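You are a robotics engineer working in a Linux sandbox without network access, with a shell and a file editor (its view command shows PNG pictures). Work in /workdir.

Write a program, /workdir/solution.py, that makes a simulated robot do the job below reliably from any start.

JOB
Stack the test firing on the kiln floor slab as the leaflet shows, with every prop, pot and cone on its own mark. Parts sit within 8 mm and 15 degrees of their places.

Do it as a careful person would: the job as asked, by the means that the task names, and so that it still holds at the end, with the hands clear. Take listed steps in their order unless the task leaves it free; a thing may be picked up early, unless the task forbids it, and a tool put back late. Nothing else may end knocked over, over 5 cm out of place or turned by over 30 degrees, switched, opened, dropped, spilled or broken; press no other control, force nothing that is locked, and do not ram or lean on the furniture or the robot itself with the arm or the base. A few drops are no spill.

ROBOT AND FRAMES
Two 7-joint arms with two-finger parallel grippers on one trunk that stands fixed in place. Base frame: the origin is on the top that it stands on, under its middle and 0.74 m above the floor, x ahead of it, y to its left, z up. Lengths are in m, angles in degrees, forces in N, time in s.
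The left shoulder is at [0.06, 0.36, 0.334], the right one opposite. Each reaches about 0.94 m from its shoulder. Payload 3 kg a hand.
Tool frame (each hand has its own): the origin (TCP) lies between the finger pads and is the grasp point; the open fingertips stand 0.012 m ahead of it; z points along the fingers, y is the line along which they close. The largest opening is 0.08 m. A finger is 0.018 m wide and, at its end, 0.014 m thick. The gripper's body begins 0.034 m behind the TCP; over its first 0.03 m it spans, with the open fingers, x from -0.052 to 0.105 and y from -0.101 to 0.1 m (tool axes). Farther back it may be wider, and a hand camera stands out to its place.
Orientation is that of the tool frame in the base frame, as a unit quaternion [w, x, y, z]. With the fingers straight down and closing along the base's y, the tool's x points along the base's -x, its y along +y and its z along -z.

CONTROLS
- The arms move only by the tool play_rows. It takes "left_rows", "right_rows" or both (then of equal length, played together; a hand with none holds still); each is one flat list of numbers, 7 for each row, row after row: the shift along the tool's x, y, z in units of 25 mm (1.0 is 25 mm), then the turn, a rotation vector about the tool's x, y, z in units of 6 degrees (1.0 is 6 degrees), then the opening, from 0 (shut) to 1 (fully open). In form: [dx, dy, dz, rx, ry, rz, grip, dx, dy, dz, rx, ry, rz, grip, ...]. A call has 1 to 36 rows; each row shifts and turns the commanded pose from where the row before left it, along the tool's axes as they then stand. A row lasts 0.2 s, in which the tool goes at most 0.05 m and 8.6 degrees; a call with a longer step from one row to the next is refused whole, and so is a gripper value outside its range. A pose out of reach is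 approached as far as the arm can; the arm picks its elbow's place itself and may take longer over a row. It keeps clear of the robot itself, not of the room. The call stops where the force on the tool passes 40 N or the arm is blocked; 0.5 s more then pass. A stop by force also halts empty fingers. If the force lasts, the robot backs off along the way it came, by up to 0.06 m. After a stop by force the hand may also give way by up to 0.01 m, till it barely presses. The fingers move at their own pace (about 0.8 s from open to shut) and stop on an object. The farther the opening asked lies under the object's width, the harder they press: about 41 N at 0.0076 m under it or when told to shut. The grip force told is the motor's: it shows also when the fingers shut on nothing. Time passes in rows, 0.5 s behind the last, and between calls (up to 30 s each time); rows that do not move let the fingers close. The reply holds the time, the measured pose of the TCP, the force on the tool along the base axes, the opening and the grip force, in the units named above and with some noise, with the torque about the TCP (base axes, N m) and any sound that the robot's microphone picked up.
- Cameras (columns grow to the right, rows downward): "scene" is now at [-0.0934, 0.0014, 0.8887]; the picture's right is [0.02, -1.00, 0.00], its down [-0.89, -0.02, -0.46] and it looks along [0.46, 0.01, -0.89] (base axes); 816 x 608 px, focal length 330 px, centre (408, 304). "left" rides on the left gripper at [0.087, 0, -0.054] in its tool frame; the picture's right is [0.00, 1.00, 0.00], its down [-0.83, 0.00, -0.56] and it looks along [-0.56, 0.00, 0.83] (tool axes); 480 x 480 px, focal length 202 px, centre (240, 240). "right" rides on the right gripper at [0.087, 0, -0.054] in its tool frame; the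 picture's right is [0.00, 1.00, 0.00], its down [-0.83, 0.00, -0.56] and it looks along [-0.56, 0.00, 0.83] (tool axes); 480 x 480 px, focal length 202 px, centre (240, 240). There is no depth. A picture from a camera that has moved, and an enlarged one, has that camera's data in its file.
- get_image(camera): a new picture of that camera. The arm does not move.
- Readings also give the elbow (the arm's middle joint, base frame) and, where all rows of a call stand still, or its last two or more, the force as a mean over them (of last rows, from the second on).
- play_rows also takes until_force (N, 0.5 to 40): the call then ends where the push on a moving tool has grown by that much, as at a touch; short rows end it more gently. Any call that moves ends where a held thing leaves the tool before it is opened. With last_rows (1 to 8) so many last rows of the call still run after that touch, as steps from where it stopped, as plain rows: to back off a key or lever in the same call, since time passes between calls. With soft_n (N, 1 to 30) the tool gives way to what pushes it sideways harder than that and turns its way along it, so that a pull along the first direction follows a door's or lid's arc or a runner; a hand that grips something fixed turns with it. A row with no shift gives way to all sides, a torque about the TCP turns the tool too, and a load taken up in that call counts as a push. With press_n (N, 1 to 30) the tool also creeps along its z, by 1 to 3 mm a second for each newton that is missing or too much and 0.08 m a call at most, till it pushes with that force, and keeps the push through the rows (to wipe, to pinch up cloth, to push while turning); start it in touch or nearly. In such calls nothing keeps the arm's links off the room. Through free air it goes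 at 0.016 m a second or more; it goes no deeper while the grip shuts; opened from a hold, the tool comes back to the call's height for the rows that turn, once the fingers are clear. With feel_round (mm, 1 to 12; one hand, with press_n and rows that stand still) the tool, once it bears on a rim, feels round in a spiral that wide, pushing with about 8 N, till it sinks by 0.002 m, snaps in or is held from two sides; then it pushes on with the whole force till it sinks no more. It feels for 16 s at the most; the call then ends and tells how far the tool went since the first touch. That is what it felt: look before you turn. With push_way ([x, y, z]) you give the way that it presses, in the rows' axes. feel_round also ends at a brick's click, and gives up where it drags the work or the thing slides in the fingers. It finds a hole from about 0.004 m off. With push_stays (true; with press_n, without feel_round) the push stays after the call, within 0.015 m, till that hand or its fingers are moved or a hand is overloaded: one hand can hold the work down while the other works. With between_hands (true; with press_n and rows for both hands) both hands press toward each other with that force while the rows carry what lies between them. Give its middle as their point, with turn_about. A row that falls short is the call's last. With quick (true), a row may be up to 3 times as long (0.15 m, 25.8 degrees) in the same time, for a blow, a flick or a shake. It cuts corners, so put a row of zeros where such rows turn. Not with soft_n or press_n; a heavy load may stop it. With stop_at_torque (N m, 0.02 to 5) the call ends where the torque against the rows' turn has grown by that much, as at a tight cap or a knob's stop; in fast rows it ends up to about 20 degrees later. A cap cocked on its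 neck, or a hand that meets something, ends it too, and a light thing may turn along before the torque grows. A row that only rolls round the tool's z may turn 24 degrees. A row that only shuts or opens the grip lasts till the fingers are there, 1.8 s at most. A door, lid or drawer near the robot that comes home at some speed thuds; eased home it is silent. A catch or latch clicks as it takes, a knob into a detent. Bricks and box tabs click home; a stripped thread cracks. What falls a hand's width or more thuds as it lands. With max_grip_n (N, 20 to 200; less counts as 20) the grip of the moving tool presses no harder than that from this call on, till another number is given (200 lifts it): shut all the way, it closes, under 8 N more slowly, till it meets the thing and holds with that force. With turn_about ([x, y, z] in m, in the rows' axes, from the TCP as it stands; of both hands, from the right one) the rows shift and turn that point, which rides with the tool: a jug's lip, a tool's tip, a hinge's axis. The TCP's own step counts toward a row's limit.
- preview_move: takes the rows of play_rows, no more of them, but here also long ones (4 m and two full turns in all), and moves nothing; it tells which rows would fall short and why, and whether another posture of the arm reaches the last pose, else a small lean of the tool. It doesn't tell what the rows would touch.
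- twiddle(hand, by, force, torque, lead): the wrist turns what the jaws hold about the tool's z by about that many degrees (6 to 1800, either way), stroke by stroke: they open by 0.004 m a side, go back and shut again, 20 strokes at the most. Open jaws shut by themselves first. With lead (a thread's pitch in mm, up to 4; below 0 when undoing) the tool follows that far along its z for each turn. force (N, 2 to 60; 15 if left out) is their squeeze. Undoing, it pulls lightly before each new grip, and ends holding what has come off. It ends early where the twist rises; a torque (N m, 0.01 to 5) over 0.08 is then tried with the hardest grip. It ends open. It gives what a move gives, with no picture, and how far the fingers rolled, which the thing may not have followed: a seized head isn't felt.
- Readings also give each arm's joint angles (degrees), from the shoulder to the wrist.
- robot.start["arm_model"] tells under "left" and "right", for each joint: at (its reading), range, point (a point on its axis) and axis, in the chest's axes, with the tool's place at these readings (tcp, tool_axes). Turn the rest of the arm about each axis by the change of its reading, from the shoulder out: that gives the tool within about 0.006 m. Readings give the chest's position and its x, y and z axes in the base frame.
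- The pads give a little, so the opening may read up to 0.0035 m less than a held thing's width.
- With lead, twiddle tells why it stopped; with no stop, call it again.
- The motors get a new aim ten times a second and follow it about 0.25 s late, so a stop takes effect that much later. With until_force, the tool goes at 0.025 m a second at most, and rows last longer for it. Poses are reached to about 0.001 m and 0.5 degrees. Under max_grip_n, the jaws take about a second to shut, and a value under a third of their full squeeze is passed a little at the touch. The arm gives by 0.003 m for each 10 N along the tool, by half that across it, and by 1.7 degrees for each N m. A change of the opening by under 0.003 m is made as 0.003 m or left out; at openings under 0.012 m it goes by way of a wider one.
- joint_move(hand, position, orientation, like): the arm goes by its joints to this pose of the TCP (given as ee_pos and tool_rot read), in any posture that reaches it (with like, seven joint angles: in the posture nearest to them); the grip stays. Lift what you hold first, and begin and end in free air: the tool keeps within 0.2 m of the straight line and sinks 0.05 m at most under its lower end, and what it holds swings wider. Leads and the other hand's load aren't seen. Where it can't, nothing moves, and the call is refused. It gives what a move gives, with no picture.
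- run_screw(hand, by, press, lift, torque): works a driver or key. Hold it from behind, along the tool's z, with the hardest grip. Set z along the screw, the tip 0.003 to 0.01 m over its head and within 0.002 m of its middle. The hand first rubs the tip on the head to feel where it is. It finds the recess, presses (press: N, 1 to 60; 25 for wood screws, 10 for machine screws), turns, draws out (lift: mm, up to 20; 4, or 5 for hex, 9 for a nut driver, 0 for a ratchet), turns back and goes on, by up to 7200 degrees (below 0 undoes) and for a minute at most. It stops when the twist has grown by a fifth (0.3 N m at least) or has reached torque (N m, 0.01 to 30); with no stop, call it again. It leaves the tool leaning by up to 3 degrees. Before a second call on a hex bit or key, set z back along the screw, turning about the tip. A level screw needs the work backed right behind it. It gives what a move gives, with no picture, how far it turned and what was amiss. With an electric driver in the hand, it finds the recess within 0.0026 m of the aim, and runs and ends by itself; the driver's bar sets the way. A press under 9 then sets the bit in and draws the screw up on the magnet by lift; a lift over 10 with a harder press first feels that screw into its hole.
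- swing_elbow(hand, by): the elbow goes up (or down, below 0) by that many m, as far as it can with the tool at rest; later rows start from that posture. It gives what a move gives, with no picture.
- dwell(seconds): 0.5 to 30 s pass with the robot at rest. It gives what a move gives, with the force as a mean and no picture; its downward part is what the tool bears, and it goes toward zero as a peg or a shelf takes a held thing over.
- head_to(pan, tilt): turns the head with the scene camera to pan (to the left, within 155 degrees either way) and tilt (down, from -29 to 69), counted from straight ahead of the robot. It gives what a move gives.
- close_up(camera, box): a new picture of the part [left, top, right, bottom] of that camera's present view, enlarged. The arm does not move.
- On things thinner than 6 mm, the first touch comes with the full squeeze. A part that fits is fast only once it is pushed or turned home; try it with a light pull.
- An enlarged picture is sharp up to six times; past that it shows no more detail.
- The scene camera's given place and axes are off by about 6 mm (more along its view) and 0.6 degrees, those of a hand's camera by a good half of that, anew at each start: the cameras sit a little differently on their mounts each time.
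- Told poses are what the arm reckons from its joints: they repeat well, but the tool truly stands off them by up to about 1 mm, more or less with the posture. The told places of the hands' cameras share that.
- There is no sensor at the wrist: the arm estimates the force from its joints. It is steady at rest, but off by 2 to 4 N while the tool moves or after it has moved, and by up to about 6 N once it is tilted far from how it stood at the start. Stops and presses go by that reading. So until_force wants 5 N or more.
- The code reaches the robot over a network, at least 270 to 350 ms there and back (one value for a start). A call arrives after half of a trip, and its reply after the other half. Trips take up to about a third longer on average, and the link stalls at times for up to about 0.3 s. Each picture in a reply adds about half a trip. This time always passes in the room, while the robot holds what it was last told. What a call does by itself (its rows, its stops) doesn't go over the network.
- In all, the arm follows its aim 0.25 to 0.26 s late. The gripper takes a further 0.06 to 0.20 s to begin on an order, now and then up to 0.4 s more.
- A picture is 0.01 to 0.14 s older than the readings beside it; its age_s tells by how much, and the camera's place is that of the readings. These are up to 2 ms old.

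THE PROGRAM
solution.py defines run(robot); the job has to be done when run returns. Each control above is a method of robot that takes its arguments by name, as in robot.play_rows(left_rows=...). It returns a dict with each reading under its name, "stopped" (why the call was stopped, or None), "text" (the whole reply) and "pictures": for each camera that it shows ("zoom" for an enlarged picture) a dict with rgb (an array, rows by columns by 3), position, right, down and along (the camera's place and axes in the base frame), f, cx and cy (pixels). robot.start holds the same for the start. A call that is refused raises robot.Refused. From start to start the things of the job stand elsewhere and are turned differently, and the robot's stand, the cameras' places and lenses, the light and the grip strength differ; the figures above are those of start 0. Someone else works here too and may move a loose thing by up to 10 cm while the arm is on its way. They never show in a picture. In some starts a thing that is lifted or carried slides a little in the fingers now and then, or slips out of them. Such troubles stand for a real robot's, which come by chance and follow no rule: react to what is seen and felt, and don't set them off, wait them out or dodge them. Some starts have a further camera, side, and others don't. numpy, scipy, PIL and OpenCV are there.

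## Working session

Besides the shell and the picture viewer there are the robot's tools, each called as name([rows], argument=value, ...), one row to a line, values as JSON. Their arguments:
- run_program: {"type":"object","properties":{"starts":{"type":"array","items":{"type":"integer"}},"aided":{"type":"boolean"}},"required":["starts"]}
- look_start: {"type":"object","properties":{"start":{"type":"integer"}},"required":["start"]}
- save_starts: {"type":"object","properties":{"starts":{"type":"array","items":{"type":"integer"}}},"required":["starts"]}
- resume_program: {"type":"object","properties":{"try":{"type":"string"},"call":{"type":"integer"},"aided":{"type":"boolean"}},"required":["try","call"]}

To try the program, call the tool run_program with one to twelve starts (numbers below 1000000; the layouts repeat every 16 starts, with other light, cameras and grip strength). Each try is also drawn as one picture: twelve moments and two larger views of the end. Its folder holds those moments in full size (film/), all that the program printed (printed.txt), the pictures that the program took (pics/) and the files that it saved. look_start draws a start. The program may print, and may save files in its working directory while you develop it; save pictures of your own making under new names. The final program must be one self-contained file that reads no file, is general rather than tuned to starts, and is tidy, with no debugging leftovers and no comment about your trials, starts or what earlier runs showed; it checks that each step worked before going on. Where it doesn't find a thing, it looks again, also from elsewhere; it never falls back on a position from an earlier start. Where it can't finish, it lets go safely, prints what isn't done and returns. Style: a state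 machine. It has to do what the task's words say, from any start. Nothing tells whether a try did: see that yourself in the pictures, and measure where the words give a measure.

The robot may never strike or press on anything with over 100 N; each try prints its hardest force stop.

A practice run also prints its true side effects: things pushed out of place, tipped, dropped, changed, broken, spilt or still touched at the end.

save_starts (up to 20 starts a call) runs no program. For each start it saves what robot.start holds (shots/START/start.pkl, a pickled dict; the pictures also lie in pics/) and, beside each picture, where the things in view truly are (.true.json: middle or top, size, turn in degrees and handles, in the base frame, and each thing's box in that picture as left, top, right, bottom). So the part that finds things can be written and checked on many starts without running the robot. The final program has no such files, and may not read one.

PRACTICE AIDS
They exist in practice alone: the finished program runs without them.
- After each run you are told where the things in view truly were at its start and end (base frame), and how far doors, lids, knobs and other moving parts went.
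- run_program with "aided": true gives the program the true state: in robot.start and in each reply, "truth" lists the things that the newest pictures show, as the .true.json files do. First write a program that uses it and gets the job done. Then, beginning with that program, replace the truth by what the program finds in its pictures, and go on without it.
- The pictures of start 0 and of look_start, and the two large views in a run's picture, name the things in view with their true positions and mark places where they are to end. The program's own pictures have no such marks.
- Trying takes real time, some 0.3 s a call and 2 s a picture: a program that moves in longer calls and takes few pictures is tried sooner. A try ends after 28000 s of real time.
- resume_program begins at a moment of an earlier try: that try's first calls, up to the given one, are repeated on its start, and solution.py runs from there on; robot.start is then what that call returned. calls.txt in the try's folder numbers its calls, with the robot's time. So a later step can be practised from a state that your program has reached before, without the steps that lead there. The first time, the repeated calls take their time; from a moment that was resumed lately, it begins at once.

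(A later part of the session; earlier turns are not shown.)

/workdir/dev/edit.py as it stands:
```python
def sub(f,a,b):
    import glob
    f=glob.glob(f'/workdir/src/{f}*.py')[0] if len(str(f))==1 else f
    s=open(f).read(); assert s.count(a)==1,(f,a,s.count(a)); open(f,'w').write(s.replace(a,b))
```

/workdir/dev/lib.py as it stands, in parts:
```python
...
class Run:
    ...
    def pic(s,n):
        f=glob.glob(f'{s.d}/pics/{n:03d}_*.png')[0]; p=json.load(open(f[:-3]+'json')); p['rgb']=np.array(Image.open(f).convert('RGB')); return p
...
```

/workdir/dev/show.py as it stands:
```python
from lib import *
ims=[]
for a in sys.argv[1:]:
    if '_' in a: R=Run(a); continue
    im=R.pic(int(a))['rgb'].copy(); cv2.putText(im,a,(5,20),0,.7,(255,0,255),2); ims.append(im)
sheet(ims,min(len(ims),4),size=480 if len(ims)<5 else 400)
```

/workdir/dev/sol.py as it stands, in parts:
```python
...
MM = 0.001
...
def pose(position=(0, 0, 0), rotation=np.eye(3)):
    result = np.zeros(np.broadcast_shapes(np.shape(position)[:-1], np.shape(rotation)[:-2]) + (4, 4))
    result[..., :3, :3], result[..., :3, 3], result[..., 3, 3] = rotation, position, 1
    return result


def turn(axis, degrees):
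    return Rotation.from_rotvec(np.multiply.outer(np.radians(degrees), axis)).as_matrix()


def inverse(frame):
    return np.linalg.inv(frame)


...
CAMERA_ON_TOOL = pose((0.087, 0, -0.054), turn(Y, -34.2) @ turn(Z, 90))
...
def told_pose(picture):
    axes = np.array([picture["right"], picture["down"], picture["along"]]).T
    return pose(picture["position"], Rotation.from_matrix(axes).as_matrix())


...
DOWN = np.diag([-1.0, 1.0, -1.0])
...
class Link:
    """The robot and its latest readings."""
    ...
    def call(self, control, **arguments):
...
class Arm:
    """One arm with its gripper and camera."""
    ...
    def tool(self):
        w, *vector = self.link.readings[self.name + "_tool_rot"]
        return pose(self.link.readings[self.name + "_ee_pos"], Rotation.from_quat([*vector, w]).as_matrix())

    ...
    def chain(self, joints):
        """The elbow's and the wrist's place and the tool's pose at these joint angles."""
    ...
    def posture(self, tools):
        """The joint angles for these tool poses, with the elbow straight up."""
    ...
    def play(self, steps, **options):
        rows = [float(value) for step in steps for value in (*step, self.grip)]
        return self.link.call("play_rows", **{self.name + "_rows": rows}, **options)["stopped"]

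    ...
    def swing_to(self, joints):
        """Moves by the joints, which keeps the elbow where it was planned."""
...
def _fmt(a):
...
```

View /workdir/dev/m.jpg

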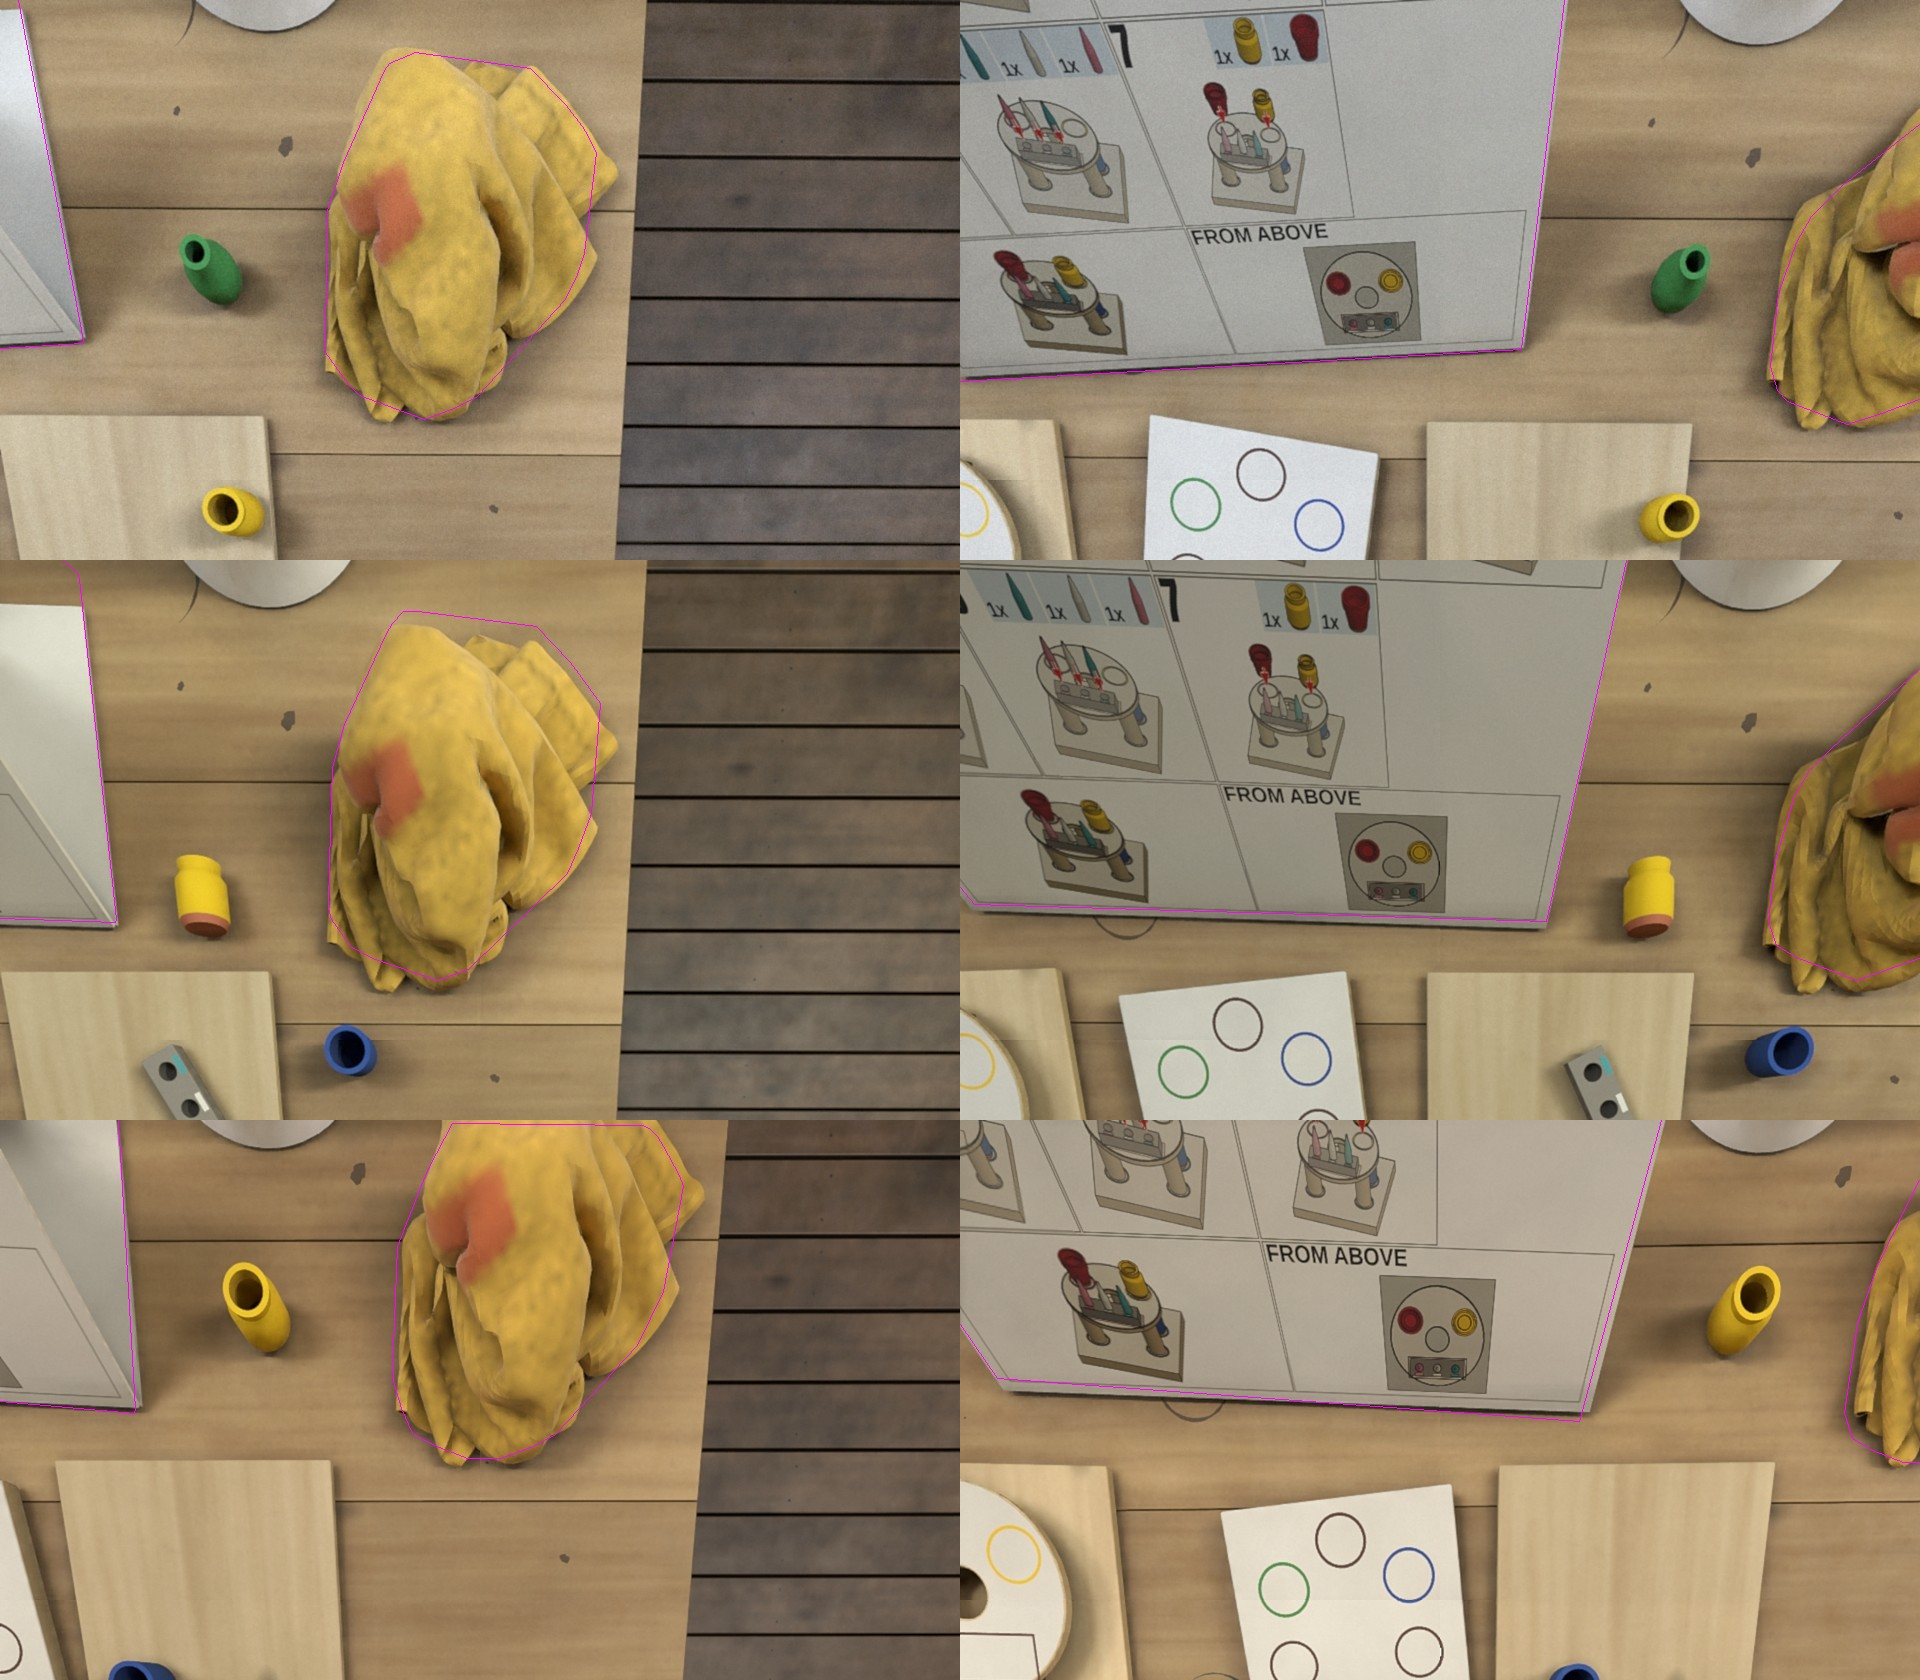

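```bash
cd /workdir && rm dev/m.jpg; python3 dev/show.py 011_start3 179 290 328 336
```

```text
Traceback (most recent call last):
  File "/workdir/dev/show.py", line 5, in <module>
    im=R.pic(int(a))['rgb'].copy(); cv2.putText(im,a,(5,20),0,.7,(255,0,255),2); ims.append(im)
       ~~~~~^^^^^^^^
  File "/workdir/dev/lib.py", line 80, in pic
    f=glob.glob(f'{s.d}/pics/{n:03d}_*.png')[0]; p=json.load(open(f[:-3]+'json')); p['rgb']=np.array(Image.open(f).convert('RGB')); return p
      ~~~~~~~~~~~~~~~~~~~~~~~~~~~~~~~~~~~~~~^^^
IndexError: list index out of range
```

View /workdir/dev/m.jpg

```text
The path /workdir/dev/m.jpg does not exist. Please provide a valid path.
```

```bash
cd /workdir && ls runs/011_start3/pics/*.png | xargs -n1 basename | tr '\n' ' ' | sed 's/_zoom.png//g' | cut -c1-700; echo; sed -n '5,14p' runs/011_start3/calls.txt
```

```text
000_left.png 000_right.png 000_scene.png 000_side.png 010 011 012 013 018 019 020 021 026 027 029 030 035 036 037 038 042 046 049 057 060 064 069 070 076 080 081 083 086 089 090 098 099 111 114 119 120 121 122 127 128 129 130 134 135 136 137 142 143 144 145 150 151 157 160 161 164 166 169 170 177 178 184 188 189 191 193 197 198 202 203 209 212 213 215 217 221 222 226 227 233 236 237 239 241 245 246 252 253 259 262 263 265 267 271 272 279 280 286 290 292 294 297 298 303 304 309 314 315 317 319 322 323 327 328 333 334 335 336 340 341 342 343 347 348 349 350 354 356 357 358 362 363 368 373 375 377 379 381 383 385 387 389 391 393 395 399 401 404 406 408 410 412 414 416 418 420 422 425 427 431 43

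5 9.5 s joint_move
6 10.8 s play_rows
7 12.1 s play_rows
8 12.4 s close_up
9 12.9 s close_up
10 13.5 s close_up
11 14.1 s close_up
12 17.1 s joint_move
13 19.1 s play_rows
14 20.4 s play_rows
```

```bash
cd /workdir && python3 - <<'EOF'
import sys; sys.path.insert(0,'dev')
from edit import sub
sub('dev/lib.py',"f=glob.glob(f'{s.d}/pics/{n:03d}_*.png')[0];","f=sorted(glob.glob(f'{s.d}/pics/*_zoom.png'),key=lambda f:int(f.split('/')[-1][:-9]))[n-1];")
EOF
python3 dev/show.py 011_start3 72 115 134 137
```

```text
(no output)
```

View /workdir/dev/m.jpg

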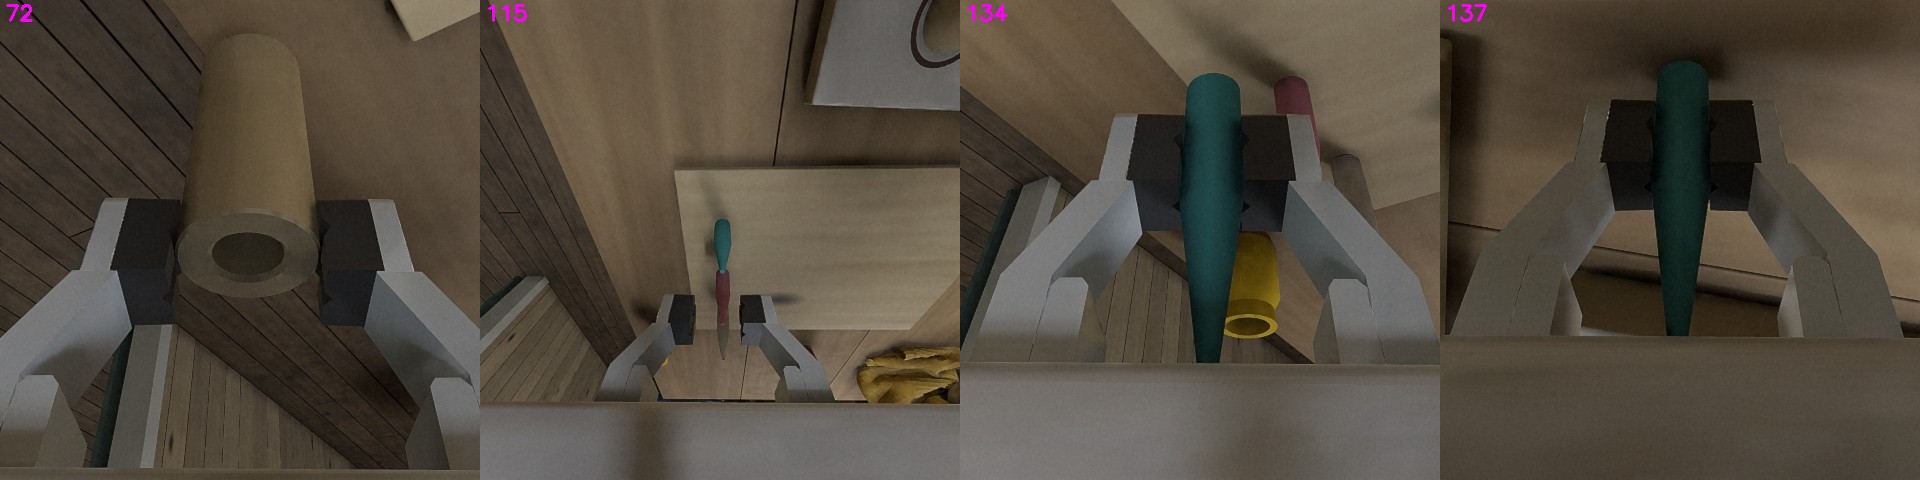

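```bash
cd /workdir && grep -v 'route\|swing None\|==' runs/011_start9/log.txt | sed -n '38,66p' | cut -c1-170; echo; grep 'gone\|SETB\|review\|transfer\|width\|track' runs/011_start19/log.txt | head -64 | cut -c1-170
```

```text
10057.0 c74 p31 transfer <left green cost 2.9 pitch -30 at [-4.0 -0.0 -4.8] open 44 goal (532.8 291.9 32.5 yaw-62 tilt0.0) spot>
10070.2 c81 p33 track green <(590.3 400.9 17.0 yaw82 tilt85.2@89) e0.92 c0.99 s1.00> [1.4 -1.7 -0.1] ERR[-0.7 -0.1 1.0] tilt 84
10070.3 c81 p33 review holder <(662.4 302.1 15.1 yaw13 tilt12.2@11) e0.68 c0.44 s0.99>
10070.3 c81 p33 gone holder <(662.4 302.1 15.1 yaw13 tilt12.2@11) e0.68 c0.44 s0.99> 5.10 ERR[-2.1 2.6 1.7] tilt 16
10070.3 c81 p33 review white <(616.1 300.3 37.0 yaw0 tilt0.0) e0.97 c0.00 s1.00>
10070.3 c81 p33 gone white <(616.1 300.3 37.0 yaw0 tilt0.0) e0.97 c0.00 s1.00> 5.08 ERR[1.7 2.4 -0.0] tilt 0
10099.0 c104 p45 glide None [-0.6 -2.0 -0.5]
10104.1 c109 p49 review shelf <(465.4 -242.1 33.0 yaw-1 tilt0.0) e0.49 c0.91 s1.00>
10104.4 c109 p49 review red <(613.3 -13.6 19.0 yaw0 tilt0.0) e0.56 c0.81 s1.00>
10110.9 c109 p49 seek holder 0.86 (660.2 306.5 15.7 yaw16 tilt16.5@-4) ERR[-1.8 2.5 1.7] tilt 16
10111.9 c109 p49 seek white 0.85 (614.0 306.2 37.0 yaw-0 tilt0.0) ERR[-1.0 3.2 -0.0] tilt 0
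10113.7 c109 p49 transfer <left green cost 2.6 pitch -30 at [-4.0 -0.0 -4.8] open 44 goal (433.2 291.9 32.5 yaw-92 tilt0.0) spot>
10127.4 c114 p51 track green <(590.2 400.0 17.0 yaw82 tilt85.2@89) e0.93 c0.99 s1.00> [-0.1 -0.9 -0.0] ERR[-0.8 -1.0 1.0] tilt 84
10127.5 c114 p51 review holder <(663.1 299.6 14.6 yaw14 tilt13.4@10) e0.75 c0.44 s0.99>
10127.5 c114 p51 gone holder <(663.1 299.6 14.6 yaw14 tilt13.4@10) e0.75 c0.44 s0.99> 7.55 ERR[-1.8 2.5 1.7] tilt 16
10127.5 c114 p51 review white <(615.9 299.0 37.0 yaw-0 tilt0.0) e0.92 c0.00 s1.00>
10127.5 c114 p51 gone white <(615.9 299.0 37.0 yaw-0 tilt0.0) e0.92 c0.00 s1.00> 7.46 ERR[-1.0 3.2 -0.0] tilt 0
10149.9 c130 p59 glide None [0.8 -2.4 -0.6]
10163.0 c142 p67 review shelf <(465.2 -239.8 28.8 yaw-1 tilt0.2) e0.53 c0.90 s1.00>
10163.2 c142 p67 review red <(613.3 -13.9 19.0 yaw0 tilt0.0) e0.59 c0.84 s1.00>
10163.6 c142 p67 review prop <(663.5 -420.9 30.0 yaw0 tilt0.0) e0.59 c1.00 s1.00>
10163.7 c142 p67 review prop <(619.4 -235.1 39.0 yaw-0 tilt0.0) e0.58 c0.94 s1.00>
10169.1 c142 p67 seek holder 0.85 (660.2 306.6 15.7 yaw16 tilt16.5@-4) ERR[-1.8 2.6 1.7] tilt 16
10170.0 c142 p67 seek white 0.84 (616.8 305.4 37.0 yaw-0 tilt0.0) ERR[1.8 2.4 -0.0] tilt 0
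10171.6 c142 p67 transfer <left green cost 2.9 pitch -30 at [-4.0 -0.0 -4.8] open 44 goal (532.8 291.9 32.5 yaw-62 tilt0.0) spot>
10189.6 c147 p69 track green <(590.4 399.8 17.0 yaw82 tilt85.2@89) e0.94 c1.00 s1.00> [0.3 -0.2 -0.0] ERR[-0.6 -1.2 1.0] tilt 84
10189.7 c147 p69 review holder <(663.2 300.2 14.6 yaw14 tilt12.7@9) e0.68 c0.44 s1.00>
10189.7 c147 p69 gone holder <(663.2 300.2 14.6 yaw14 tilt12.7@9) e0.68 c0.44 s1.00> 7.20 ERR[-1.8 2.6 1.7] tilt 16
10189.7 c147 p69 review white <(616.2 298.7 37.0 yaw0 tilt0.0) e0.95 c0.00 s1.00>

 9981.2 c52 p22 transfer <right blue cost 0.1 pitch 0 at [0.0 0.0 5.0] open 43 goal (424.5 70.5 38.0 yaw-90 tilt0.0) MARK>
10007.6 c57 p24 track blue <(611.6 -30.8 20.0 yaw0 tilt0.0) e0.71 c0.85 s1.00> [3.6 5.4 -0.0] ERR[-0.4 -0.8 -0.0] tilt 0
10014.8 c60 p24 width 30.90 32.76
10043.8 c74 p31 track blue <(425.0 70.0 38.0 yaw-30 tilt0.0) e0.91 c1.00 s1.00> [0.3 -0.4 -0.0] ERR[-0.0 -1.0 -0.0] tilt 0
10044.2 c74 p31 transfer <left green cost 0.5 pitch 0 at [-0.0 0.0 -4.8] open 44 goal (421.0 -23.6 41.5 yaw45 tilt0.0) MARK>
10057.8 c81 p33 track green <(646.6 66.4 23.5 yaw0 tilt0.0) e0.91 c1.00 s1.00> [0.8 5.4 -0.0] ERR[-0.4 -1.6 -0.5] tilt 0
10064.1 c84 p33 width 32.30 34.40
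10096.5 c98 p40 track green <(420.8 -22.6 41.5 yaw-105 tilt0.0) e0.92 c1.00 s1.00> [0.2 -1.0 0.0] ERR[-0.2 1.4 -0.5] tilt 0
10097.0 c98 p40 transfer <right prop cost 0.2 pitch 0 at [0.0 0.0 13.0] open 38 goal (394.6 27.1 48.0 yaw45 tilt0.0) MARK>
10108.9 c105 p42 track prop <(634.2 -203.6 39.0 yaw0 tilt0.0) e0.82 c1.00 s1.00> [-1.2 0.4 0.0] ERR[-0.8 -0.6 0.0] tilt 0
10118.0 c108 p42 width 27.60 27.80
10152.3 c123 p49 track prop <(394.0 23.9 48.0 yaw45 tilt0.0) e0.88 c1.00 s1.00> [-0.1 -0.4 -0.0] ERR[-0.0 -1.1 0.0] tilt 0
10152.7 c123 p49 transfer <right prop cost 0.1 pitch 0 at [0.0 0.0 13.0] open 38 goal (479.9 69.4 48.0 yaw90 tilt0.0) MARK>
10160.6 c128 p51 track prop <(688.3 -157.1 30.0 yaw0 tilt0.0) e0.85 c1.00 s1.00> [-1.2 0.1 0.0] ERR[-0.7 -1.1 0.0] tilt 0
10167.1 c131 p51 width 26.60 27.80
10206.5 c145 p58 track prop <(479.5 70.1 48.0 yaw90 tilt0.0) e0.86 c1.00 s1.00> [-0.0 0.5 -0.0] ERR[-0.5 -0.9 0.0] tilt 0
10206.7 c145 p58 review teal <(582.2 185.2 37.0 yaw0 tilt0.0) e0.30 c0.26 s1.00>
10206.7 c145 p58 gone teal <(582.2 185.2 37.0 yaw0 tilt0.0) e0.30 c0.26 s1.00> 3.40 ERR[-6.8 -6.1 -0.0] tilt 0
10240.7 c173 p74 review red <(475.8 405.6 19.0 yaw0 tilt0.0) e0.55 c0.89 s1.00>
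10240.9 c173 p74 review pink <(590.2 238.8 37.0 yaw0 tilt0.0) e0.60 c0.67 s1.00>
10241.0 c173 p74 review white <(591.0 293.8 37.0 yaw-0 tilt0.0) e0.59 c0.54 s1.00>
10241.0 c173 p74 gone white <(591.0 293.8 37.0 yaw-0 tilt0.0) e0.59 c0.54 s1.00> 0.61 ERR[3.7 -4.8 -0.0] tilt 0
10291.1 c203 p90 transfer <right prop cost 0.3 pitch 0 at [0.0 0.0 13.0] open 38 goal (475.8 -27.3 48.0 yaw135 tilt0.0) MARK>
10302.5 c210 p92 track prop <(611.3 -359.5 30.0 yaw-0 tilt0.0) e0.84 c1.00 s1.00> [-2.2 -1.8 -1.1] ERR[-0.7 -0.5 0.0] tilt 0
10308.4 c213 p92 width 27.90 27.80
10338.5 c227 p99 track prop <(476.8 -26.5 48.0 yaw-150 tilt0.0) e0.82 c1.00 s1.00> [1.0 0.4 0.0] ERR[-0.2 -0.5 0.0] tilt 0
10339.0 c227 p99 transfer <left shelf cost 0.2 pitch 0 at [40.3 23.2 -3.3] open 69 goal (449.7 22.6 82.0 yaw-2 tilt0.0) MARK>
10350.9 c234 p101 track shelf <(467.5 -230.8 33.0 yaw-1 tilt0.0) e0.90 c0.93 s0.99> [-1.9 1.5 -0.0] ERR[-2.5 0.2 -0.0] tilt 0
10356.3 c237 p101 width 58.00 59.00
10380.6 c251 p108 track shelf <(448.7 24.4 81.6 yaw-4 tilt0.0) e0.92 c0.93 s0.99> [0.5 0.8 -0.4] ERR[-2.3 0.4 -0.4] tilt 0
10383.9 c251 p108 transfer <right holder cost 4.7 pitch -30 at [0.0 0.0 -6.5] open 38 goal (453.1 242.3 54.0 yaw-74 tilt90.0@16) spot>
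10399.1 c258 p110 track holder <(357.1 277.5 16.2 yaw-163 tilt178.9@145) e0.82 c0.91 s1.00> [-4.1 1.0 -1.6] ERR[0.1 1.5 -0.8] tilt 0
10401.6 c258 p110 transfer <right holder cost 5.6 pitch -30 at [0.0 15.0 -6.5] open 38 goal (629.0 63.7 45.0 yaw17 tilt90.0@107) spot>
10408.9 c263 p112 track holder <(357.1 278.0 16.3 yaw-163 tilt178.4@139) e0.89 c0.84 s1.00> [0.0 0.6 0.0] ERR[0.1 2.0 -0.7] tilt 0
10416.9 c266 p112 width 27.90 28.00
10422.7 c268 p113 SETBACK the cone holder is not seen in the hand
10428.0 c270 p114 SETBACK no way was found to put the cone holder down
10488.1 c308 p132 review red <(475.6 405.5 19.0 yaw0 tilt0.0) e0.57 c0.88 s1.00>
10488.3 c308 p132 review teal <(589.0 183.6 37.0 yaw-0 tilt0.0) e0.60 c0.50 s1.00>
10488.3 c308 p132 gone teal <(589.0 183.6 37.0 yaw-0 tilt0.0) e0.60 c0.50 s1.00> 5.01 ERR[4.0 -8.4 -0.0] tilt 0
10488.4 c308 p132 review pink <(590.0 238.6 37.0 yaw0 tilt0.0) e0.59 c0.64 s1.00>
10575.5 c338 p148 review holder <(488.6 28.0 102.7 yaw172 tilt160.5@-167) e0.50 c0.94 s1.00>
10579.0 c338 p148 transfer <right holder cost 3.8 pitch -15 at [0.0 0.0 -6.5] open 38 goal (629.0 63.7 45.0 yaw25 tilt90.0@115) spot>
10593.7 c345 p150 track holder <(495.0 17.1 98.4 yaw178 tilt164.3@170) e0.54 c0.97 s1.00> [2.7 -9.1 -2.5] ERR[136.0 -260.9 81.4] tilt 0
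10608.1 c345 p150 transfer <right shelf cost 0.4 pitch 0 at [40.3 23.2 -3.3] open 69 goal (469.4 -232.3 33.0 yaw-4 tilt0.0) spot>
10626.1 c350 p152 track shelf <(449.8 23.7 81.3 yaw-2 tilt0.0) e0.88 c0.95 s0.95> [1.1 -0.8 -0.3] ERR[-1.2 -0.3 -0.7] tilt 0
10636.2 c353 p152 width 58.00 59.00
10663.4 c366 p158 track shelf <(469.6 -231.7 33.0 yaw-3 tilt0.0) e0.87 c0.95 s0.94> [0.2 0.5 -0.0] ERR[-1.4 -0.7 -0.0] tilt 0
10663.8 c366 p158 transfer <left shelf cost 0.2 pitch 0 at [40.3 23.2 -3.3] open 69 goal (448.2 23.6 82.0 yaw-4 tilt0.0) MARK>
10677.0 c374 p160 track shelf <(468.5 -231.1 33.0 yaw-5 tilt0.0) e0.88 c0.93 s0.99> [-1.1 0.7 -0.0] ERR[-2.5 -0.1 -0.0] tilt 0
10685.9 c377 p160 width 58.20 59.00
10720.9 c391 p167 track shelf <(448.9 23.8 81.6 yaw-4 tilt0.0) e0.92 c0.94 s0.99> [0.6 0.2 -0.4] ERR[-2.1 -0.2 -0.4] tilt 0
10721.4 c391 p167 transfer <left shelf cost 0.1 pitch 0 at [40.3 23.2 -3.3] open 69 goal (469.4 -232.3 33.0 yaw-64 tilt0.0) spot>
10725.6 c394 p169 track shelf <(448.9 23.8 81.5 yaw-4 tilt0.0) e0.92 c0.94 s0.99> [0.0 -0.0 -0.0] ERR[-2.1 -0.2 -0.5] tilt 0
10734.6 c397 p169 width 58.20 59.00
10763.5 c410 p175 track shelf <(469.6 -232.2 32.3 yaw-63 tilt0.2) e0.92 c0.93 s0.99> [0.3 0.1 -0.7] ERR[-1.4 1.8 -0.7] tilt 0
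10763.8 c410 p175 transfer <left shelf cost 0.1 pitch 0 at [40.3 23.2 -3.3] open 69 goal (448.4 23.6 82.0 yaw-4 tilt0.0) MARK>
10769.0 c415 p177 track shelf <(469.8 -232.0 33.0 yaw-63 tilt0.0) e0.90 c0.94 s0.99> [0.2 0.2 0.7] ERR[-1.2 2.0 -0.0] tilt 0
10775.9 c418 p177 width 58.20 59.00
10804.5 c432 p184 track shelf <(449.4 23.4 81.6 yaw-3 tilt0.0) e0.92 c0.93 s0.99> [1.4 -0.2 -0.4] ERR[-2.6 0.4 -0.4] tilt 0
10804.9 c432 p184 transfer <left shelf cost 0.1 pitch 0 at [40.3 23.2 -3.3] open 69 goal (469.4 -232.3 33.0 yaw-63 tilt0.0) spot>
10809.0 c435 p186 track shelf <(449.4 23.3 81.5 yaw-3 tilt0.0) e0.92 c0.93 s0.99> [0.0 -0.1 -0.0] ERR[-2.6 0.3 -0.5] tilt 0
10817.0 c438 p186 width 58.00 59.00
10846.5 c451 p192 track shelf <(470.5 -232.5 33.0 yaw-63 tilt0.0) e0.92 c0.94 s0.99> [1.1 -0.2 -0.0] ERR[-0.5 1.5 -0.0] tilt 0
```

```bash
cd /workdir && for s in 19 9; do grep ' cal' runs/011_start$s/log.txt | cut -c1-170; done; cat > dev/t14.py <<'EOF'
from lib import *
R=Run(sys.argv[1])
for n in range(1,23):
    T=told_pose(R.pic(n))@inverse(CAMERA_ON_TOOL); print(n,T[:3,3]*1000,Rotation.from_matrix(T[:3,:3]@DOWN).as_rotvec(degrees=True),R.pic(n)['age_s'])
print([c['offset']*1000 for c in R.states[0]['cams']],[c['offset']*1000 for c in R.states[-1]['cams']])
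EOF
python3 dev/t14.py 011_start19
```

```text
 9877.8 c41 p19 cal <(443.4 29.3 19.4 yaw-2 tilt0.6) e0.98 c1.00 s0.99>
 9877.8 c41 p19 cal <(445.4 18.6 21.7 yaw-2 tilt0.4) e0.97 c1.00 s1.00>
 9877.9 c41 p19 cal <(451.1 13.6 19.4 yaw-2 tilt0.5) e0.99 c1.00 s1.00>
 9877.9 c41 p19 calibrated left (450.2 22.7 9.0 yaw-4 tilt0.0) 0.10 (3.1 1.5 13.7 yaw2 tilt0.5) [1.0 1.0 1.0]
 9897.9 c52 p22 cal <(441.6 24.4 10.7 yaw-2 tilt0.4) e1.00 c1.00 s0.99>
 9897.9 c52 p22 cal <(444.5 16.3 12.8 yaw-2 tilt0.5) e0.98 c1.00 s1.00>
 9898.0 c52 p22 cal <(453.4 15.0 11.0 yaw-2 tilt0.2) e0.99 c1.00 s1.00>
 9898.0 c52 p22 calibrated right (449.6 22.5 9.0 yaw-2 tilt0.0) 0.09 (5.3 3.4 4.8 yaw0 tilt0.2) [1.0 1.0 1.0]
 9887.8 c41 p19 cal <(456.4 20.9 12.3 yaw8 tilt0.6) e0.99 c1.00 s1.00>
 9887.9 c41 p19 cal <(459.5 24.5 10.8 yaw8 tilt0.7) e0.97 c1.00 s1.00>
 9887.9 c41 p19 cal <(456.6 28.1 12.2 yaw8 tilt0.5) e0.99 c1.00 s1.00>
 9887.9 c41 p19 calibrated left (454.8 24.4 9.0 yaw8 tilt0.0) 0.09 (-1.8 -3.9 1.3 yaw-0 tilt0.8) [1.0 1.0 0.9]
 9908.2 c52 p22 cal <(456.7 24.9 9.9 yaw8 tilt0.7) e0.99 c1.00 s1.00>
 9908.3 c52 p22 cal <(455.8 26.0 9.4 yaw8 tilt0.7) e0.98 c1.00 s1.00>
 9908.4 c52 p22 cal <(454.6 26.2 10.0 yaw8 tilt0.6) e0.99 c1.00 s1.00>
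 9908.4 c52 p22 calibrated right (455.3 25.1 9.0 yaw6 tilt0.0) 0.14 (-3.2 -0.6 0.8 yaw2 tilt0.2) [1.0 1.0 0.9]
1 [ 536.55 -149.66  420.44] [-0.08 20.24 -0.12] 0.045
2 [ 536.55 -149.66  420.44] [-0.08 20.24 -0.12] 0.04
3 [ 536.55 -149.66  420.44] [-0.08 20.24 -0.12] 0.036
4 [ 536.55 -149.66  420.44] [-0.08 20.24 -0.12] 0.041
5 [ 536.26 -499.7   421.15] [-0.03 20.23 -0.27] 0.046
6 [ 536.26 -499.7   421.15] [-0.03 20.23 -0.27] 0.042
7 [ 536.26 -499.7   421.14] [-0.03 20.23 -0.27] 0.037
8 [ 536.26 -499.7   421.15] [-0.03 20.23 -0.27] 0.043
9 [533.69 148.54 419.16] [-0.02 19.85  0.04] 0.024
10 [533.69 148.53 419.26] [-0.02 19.85  0.04] 0.02
11 [533.69 148.53 419.26] [-0.02 19.85  0.04] 0.015
12 [533.69 148.54 419.26] [-0.02 19.85  0.04] 0.044
13 [534.54 499.96 419.12] [-0.02 19.89  0.29] 0.026
14 [534.54 499.96 419.12] [-0.02 19.89  0.29] 0.031
15 [534.54 499.96 419.12] [-0.02 19.89  0.29] 0.027
16 [534.54 499.96 419.12] [-0.02 19.89  0.29] 0.022
17 [457.81 -21.08 184.12] [  0.18   0.11 -72.26] 0.019
18 [540.84  11.4  160.71] [ 0.09 19.99 -2.12] 0.046
19 [459.43  50.97 184.11] [-0.02 -0.02 67.84] 0.034
20 [468.3  -10.73 186.19] [  0.1   -0.13 -63.47] 0.035
21 [546.99  17.04 162.72] [ 0.69 19.62 -3.52] 0.034
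22 [467.12  58.36 185.88] [ 0.1  -0.09 66.27] 0.034
[array([-0.36, -0.74, -0.59]), array([1.26, 0.54, 0.64])] [array([-0.24, -1.25, -0.73]), array([0.92, 0.69, 0.71])]
```

```bash
cd /workdir && cp dev/sol.py solution.py && cat >> solution.py <<'EOF'

def run(robot):
    L=Link(robot); a=Arm(L,'right')
    def show(tag,T):
        print(tag,_fmt((a.tool-T)[:3,3]/MM*10),_fmt(Rotation.from_matrix(a.tool[:3,:3]@T[:3,:3].T).as_rotvec(degrees=True)*10),round(L.readings['t'],1))
    for p,yaw in (((.5,-.2,.25),60),((.55,-.4,.2),-70)):
        T=pose(p,turn(Z,yaw)@DOWN); q=a.posture(T); T=a.chain(q)[2]
        a.swing_to(q); show('swing',T)
        for k in range(2): a.play(np.zeros((1,6))); show(' zero',T)
        L.call('dwell',seconds=1); show(' dwell',T)
        a.play([[0,0,.6,0,0,0]]*4+[[0]*6]); T=T@pose(.06*Z); show(' down',T)
        L.call('dwell',seconds=1); show(' dwell',T)
        a.play(np.zeros((1,6))); show(' zero',T)
        a.play([[.02,0,0,0,0,0]]+[[0]*6]); T=T@pose(.0005*X); show(' x.5',T)
        a.play([[0,.02,0,0,0,0]]+[[0]*6]); T=T@pose(.0005*Y); show(' y.5',T)
        a.play([[0,0,.06,0,0,0]]*10+[[0]*6],until_force=6); T=T@pose(.015*Z); show(' slow',T)
        a.play([[0,0,-.06,0,0,0]]*10+[[0]*6],until_force=6); T=T@pose(-.015*Z); show(' up',T)
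        a.play([[0,0,.06,0,0,0]]*3+[[0]*6],until_force=6); T=T@pose(.0045*Z); show(' slow',T)
EOF
```

```text
(no output)
```

run_program(starts=[9], aided=true)

```text
start 9: the program ran to its end; ended at 43 s after 24 calls; force stops 0; side effects: none; picture: runs/012_start9/film.png
truly, at the start (base frame, m): kiln floor slab middle [0.455, 0.025, 0.009], turned 98.0 degrees; kiln prop middle [0.595, -0.381, 0.03], turned -49.0 degrees; kiln prop middle [0.669, -0.413, 0.03], turned 22.0 degrees; kiln prop middle [0.612, -0.229, 0.039], turned -83.0 degrees; round kiln shelf middle [0.458, -0.24, 0.033], turned 90.0 degrees; green bud vase middle [0.591, 0.401, 0.016], turned 2.0 degrees; blue test beaker middle [0.463, 0.257, 0.029], turned -149.0 degrees; red thumb pot middle [0.609, -0.008, 0.019], turned 125.0 degrees; yellow brush jar middle [0.699, 0.193, 0.015], turned 82.0 degrees; cone holder middle [0.662, 0.304, 0.014], turned 104.0 degrees; pink firing cone middle [0.616, 0.248, 0.037], turned 91.0 degrees; white firing cone middle [0.615, 0.303, 0.037], turned 91.0 degrees; teal firing cone middle [0.616, 0.193, 0.037], turned 91.0 degrees; test ware board middle [0.516, 0.247, 0.005], turned 91.0 degrees; kiln furniture board middle [0.5, -0.24, 0.015], turned 90.0 degrees; yellow painting shirt middle [0.261, 0.48, 0.033], its own corners (two of the hem, then the upper outer ends) [[0.345, 0.489, 0.002], [0.275, 0.476, 0.001], [0.216, 0.578, 0.001], [0.321, 0.406, 0.001]], the middle of its top edge [0.174, 0.506, 0.002], 21% lying open
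truly, at the end (base frame, m): kiln floor slab middle [0.455, 0.025, 0.009], turned 98.0 degrees; kiln prop middle [0.595, -0.381, 0.03], turned -49.0 degrees; kiln prop middle [0.669, -0.413, 0.03], turned 22.0 degrees; kiln prop middle [0.612, -0.229, 0.039], turned -83.0 degrees; round kiln shelf middle [0.458, -0.24, 0.033], turned 90.0 degrees; green bud vase middle [0.591, 0.401, 0.016], turned 2.0 degrees; blue test beaker middle [0.463, 0.257, 0.029], turned -149.0 degrees; red thumb pot middle [0.609, -0.008, 0.019], turned 125.0 degrees; yellow brush jar middle [0.699, 0.193, 0.015], turned 82.0 degrees; cone holder middle [0.662, 0.304, 0.014], turned 104.0 degrees; pink firing cone middle [0.616, 0.248, 0.037], turned 91.0 degrees; white firing cone middle [0.615, 0.303, 0.037], turned 91.0 degrees; teal firing cone middle [0.616, 0.193, 0.037], turned 91.0 degrees; kiln furniture board middle [0.5, -0.24, 0.015], turned 90.0 degrees; test ware board middle [0.516, 0.247, 0.005], turned 91.0 degrees; yellow painting shirt middle [0.261, 0.48, 0.033], its own corners (two of the hem, then the upper outer ends) [[0.345, 0.489, 0.002], [0.275, 0.476, 0.001], [0.216, 0.578, 0.001], [0.321, 0.406, 0.001]], the middle of its top edge [0.174, 0.506, 0.002], 21% lying open
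swing [-4.0 -1.0 -2.0] [-2.6 -0.2 2.6] 2.5
 zero [-1.0 1.0 -1.0] [-3.1 0.8 2.6] 3.5
 zero [-1.0 1.0 -1.0] [-3.1 0.8 2.6] 4.5
 dwell [-1.0 1.0 -1.0] [-2.6 -0.2 2.6] 6.3
 down [0.0 1.0 -2.0] [-3.1 0.8 2.6] 8.2
 dwell [0.0 -0.0 -1.0] [-3.1 0.8 2.6] 10.0
 zero [0.0 -0.0 -1.0] [-3.1 0.8 2.6] 11.0
 x.5 [2.5 4.3 -1.0] [-3.1 0.8 2.6] 12.2
 y.5 [6.8 1.8 -1.0] [-3.1 0.8 2.6] 13.4
 slow [2.8 -1.2 4.0] [-3.1 0.8 2.6] 16.4
 up [0.8 -1.2 -3.0] [-2.6 -0.2 2.6] 19.4
 slow [1.8 0.8 2.0] [-3.1 0.8 2.6] 21.0
swing [2.0 -5.0 -2.0] [1.6 0.3 -0.5] 24.5
 zero [2.0 -2.0 -2.0] [1.6 0.3 1.1] 25.5
 zero [2.0 -2.0 -2.0] [1.6 0.3 1.1] 26.5
 dwell [2.0 -2.0 -2.0] [1.6 0.3 1.1] 28.3
 down [-3.0 -2.0 0.0] [1.6 0.3 1.1] 30.1
 dwell [-3.0 -2.0 0.0] [1.6 0.3 1.1] 32.0
 zero [-3.0 -2.0 0.0] [1.6 0.3 1.1] 33.0
 x.5 [-1.3 -6.7 1.0] [1.6 0.3 1.1] 34.2
 y.5 [3.0 -3.4 0.0] [1.6 0.3 1.1] 35.4
 slow [0.0 2.6 1.0] [1.6 0.3 1.1] 38.4
 up [-4.0 0.6 -2.0] [1.6 0.3 1.1] 41.4
 slow [-2.0 1.6 -1.0] [1.6 0.3 1.1] 43.0
```

```bash
cd /workdir && grep -B7 -A3 -m1 SETB runs/011_start3/log.txt | cut -c1-420; echo; grep 'gone\|SETB\|review\|transfer\|glide st' runs/011_start10/log.txt | head -22 | cut -c1-170; grep -h 'follow' runs/011_start19/log.txt | head -24 | cut -c20-170
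```

```text
10023.6 c77 p31 glide None [1.0 0.9 0.0]
10023.7 c77 p31 route left 0.42 20.00
10030.4 c81 p33 track green <(647.5 67.6 23.5 yaw0 tilt0.0) e0.92 c1.00 s1.00> [-0.8 -1.1 0.0] ERR[0.5 -0.4 -0.5] tilt 0
10030.4 c81 p33 == GRASP
10031.7 c82 p33 glide None [0.7 1.0 -0.1]
10036.6 c84 p33 width 32.30 34.40
10038.8 c85 p33 glide stopped in row 4 (left hand): the held thing left the tool; the commanded pose is now the measured one [-0.4 -0.1 -9.9]
10038.8 c85 p33 SETBACK the left hand was stopped on its way
10038.8 c85 p33 == RECOVER
10048.6 c86 p33 glide stopped in row 5 (left hand): the force on the tool changed by as much as was asked; the commanded pose now lies on the row's line, as far along as the tool got [0.7 -0.4 36.0]
10052.3 c88 p33 == INSPECT

 9974.8 c52 p22 transfer <right blue cost 0.1 pitch 0 at [0.0 0.0 5.0] open 43 goal (390.3 123.4 38.0 yaw105 tilt0.0) MARK>
10039.9 c74 p31 transfer <right green cost 1.1 pitch -15 at [-0.0 -0.0 -4.8] open 44 goal (399.9 30.1 41.5 yaw150 tilt0.0) MARK>
10048.3 c79 p33 review white <(550.5 345.2 37.0 yaw-0 tilt0.0) e0.69 c0.67 s0.84>
10101.0 c97 p40 transfer <right prop cost 0.1 pitch 0 at [0.0 0.0 13.0] open 38 goal (366.3 73.4 48.0 yaw-45 tilt0.0) MARK>
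10152.9 c120 p49 transfer <right prop cost 0.1 pitch 0 at [0.0 0.0 13.0] open 38 goal (444.7 130.3 48.0 yaw-0 tilt0.0) MARK>
10205.2 c142 p58 transfer <right prop cost 0.2 pitch 0 at [0.0 0.0 13.0] open 38 goal (454.9 33.7 48.0 yaw165 tilt0.0) MARK>
10263.2 c164 p67 transfer <left shelf cost 0.3 pitch 0 at [44.9 12.0 -3.3] open 69 goal (422.1 78.8 82.0 yaw6 tilt0.0) MARK>
10309.5 c188 p76 transfer <left holder cost 2.5 pitch 0 at [0.0 0.0 3.7] open 38 goal (467.2 84.1 93.4 yaw6 tilt0.0) MARK>
10369.6 c211 p85 transfer <left teal cost 1.4 pitch 0 at [0.0 0.0 -5.5] open 22 goal (463.9 114.8 118.4 yaw-30 tilt0.0) MARK>
10406.6 c228 p90 glide stopped in row 4 (left hand): the force on the tool changed by as much as was asked; the commanded pose now lies on the row's line, as far along as
10415.8 c232 p92 glide stopped in row 4 (left hand): the force on the tool changed by as much as was asked; the commanded pose now lies on the row's line, as far along as
10422.6 c236 p94 glide stopped in row 3 (left hand): the force on the tool changed by as much as was asked; the commanded pose now lies on the row's line, as far along as
10439.5 c245 p99 SETBACK the teal cone did not go down on its place
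10459.5 c254 p102 glide stopped in row 3 (left hand): the force on the tool changed by as much as was asked; the commanded pose now lies on the row's line, as far along a
10467.3 c258 p104 glide stopped in row 4 (left hand): the force on the tool changed by as much as was asked; the commanded pose now lies on the row's line, as far along a
10474.7 c262 p106 glide stopped in row 3 (left hand): the force on the tool changed by as much as was asked; the commanded pose now lies on the row's line, as far along a
10480.9 c266 p108 glide stopped in row 4 (left hand): the force on the tool changed by as much as was asked; the commanded pose now lies on the row's line, as far along a
10487.3 c270 p110 glide stopped in row 3 (left hand): the force on the tool changed by as much as was asked; the commanded pose now lies on the row's line, as far along a
10488.4 c271 p111 SETBACK the teal cone did not go down on its place
10490.2 c272 p111 glide stopped in row 2 (left hand): the force on the tool changed by as much as was asked; the commanded pose now lies on the row's line, as far along a
10545.7 c308 p129 transfer <right teal cost 2.1 pitch -15 at [-4.0 0.1 -5.5] open 22 goal (525.9 -245.0 37.0 yaw-176 tilt0.0) spot>
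10560.4 c313 p131 transfer <right teal cost 3.9 pitch -30 at [-8.0 0.0 -5.5] open 22 goal (525.9 -245.0 37.0 yaw-174 tilt0.0) spot>
low blue <(611.2 -30.8 65.1 yaw0 tilt0.2) e0.97 c1.00 s0.89> [0.5 0.2 -0.1] ERR[0.2 -0.8 0.1] tilt 0
low blue <(425.0 70.3 83.6 yaw-30 tilt0.1) e0.95 c1.00 s0.87> [-0.3 -0.3 0.3] ERR[-0.0 -0.7 -0.4] tilt 0
low blue <(424.8 70.6 42.9 yaw-30 tilt0.1) e0.90 c1.00 s0.89> [0.1 0.2 -0.1] ERR[-0.2 -0.4 -0.1] tilt 0
low blue <(424.8 69.9 38.3 yaw-30 tilt0.3) e0.94 c1.00 s0.88> [0.2 0.3 -0.2] ERR[-0.2 -1.1 0.3] tilt 0
low green <(644.6 65.3 69.4 yaw0 tilt0.5) e0.95 c1.00 s0.97> [0.7 -1.7 -1.2] ERR[-1.4 -1.7 0.4] tilt 0
low green <(420.5 -23.5 85.9 yaw-105 tilt0.1) e0.95 c1.00 s0.97> [-0.5 -0.2 0.8] ERR[-1.5 1.5 -0.1] tilt 0
low green <(421.1 -21.5 46.2 yaw-105 tilt0.1) e0.94 c1.00 s0.97> [0.5 0.2 -0.2] ERR[-0.9 1.5 0.2] tilt 0
low green <(420.8 -22.4 41.7 yaw-104 tilt0.3) e0.94 c1.00 s0.97> [0.0 -0.1 0.1] ERR[-1.2 1.6 -0.3] tilt 1
llow prop <(634.0 -203.0 84.2 yaw0 tilt0.4) e0.89 c1.00 s0.95> [-0.7 0.3 -0.6] ERR[-0.0 -1.0 0.2] tilt 0
llow prop <(394.7 27.4 93.4 yaw45 tilt1.2) e0.90 c1.00 s0.96> [0.1 -0.1 -0.1] ERR[-0.3 -0.6 0.4] tilt 0
llow prop <(393.9 24.9 53.1 yaw45 tilt0.3) e0.91 c1.00 s0.95> [-0.1 -0.1 0.1] ERR[-0.1 -1.1 0.1] tilt 0
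llow prop <(394.0 24.0 48.4 yaw45 tilt0.4) e0.91 c1.00 s0.95> [0.3 0.2 -0.1] ERR[-0.0 -1.0 0.4] tilt 1
llow prop <(688.6 -156.7 75.0 yaw0 tilt0.6) e0.89 c1.00 s0.91> [-0.2 -0.1 -0.7] ERR[-0.4 -0.7 -0.0] tilt 0
llow prop <(479.3 69.7 92.5 yaw90 tilt0.3) e0.87 c1.00 s0.90> [-0.5 0.3 0.8] ERR[0.3 -0.3 -0.5] tilt 0
llow prop <(479.5 69.5 53.2 yaw90 tilt0.9) e0.87 c1.00 s0.90> [-0.5 0.0 -0.2] ERR[-0.5 -0.5 -0.8] tilt 1
llow prop <(479.9 69.6 49.0 yaw90 tilt0.7) e0.86 c1.00 s0.91> [0.5 0.2 -0.2] ERR[-0.1 -0.4 -0.0] tilt 0
llow prop <(611.8 -359.4 75.3 yaw0 tilt0.5) e0.87 c1.00 s0.97> [-0.8 -0.0 -0.8] ERR[-0.2 -0.4 0.3] tilt 0
llow prop <(474.8 -27.8 92.4 yaw-150 tilt0.6) e0.84 c1.00 s0.98> [-0.6 -0.4 0.4] ERR[-1.2 -0.8 -0.6] tilt 0
llow prop <(476.3 -26.7 53.4 yaw-150 tilt0.3) e0.83 c1.00 s1.00> [0.1 0.3 0.1] ERR[-0.7 -0.7 -0.6] tilt 0
llow prop <(476.1 -26.9 48.2 yaw-150 tilt0.3) e0.81 c1.00 s0.96> [-0.3 0.1 0.1] ERR[-0.9 -0.9 0.2] tilt 0
ollow shelf <(464.9 -229.3 77.0 yaw-3 tilt0.3) e0.88 c0.92 s0.71> [1.5 -1.0 0.5] ERR[-3.1 -0.3 0.0] tilt 0
ollow shelf <(450.0 22.0 127.0 yaw-2 tilt0.5) e0.86 c0.92 s0.70> [0.1 0.4 0.2] ERR[-2.0 0.0 -0.0] tilt 1
ollow shelf <(448.1 23.8 86.9 yaw-3 tilt0.2) e0.88 c0.92 s0.70> [-0.0 -0.2 -0.3] ERR[-2.9 -0.2 -0.1] tilt 0
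ollow shelf <(448.1 24.3 82.2 yaw-4 tilt0.1) e0.88 c0.92 s0.70> [0.1 -0.2 -0.3] ERR[-2.9 0.3 0.2] tilt 0
```

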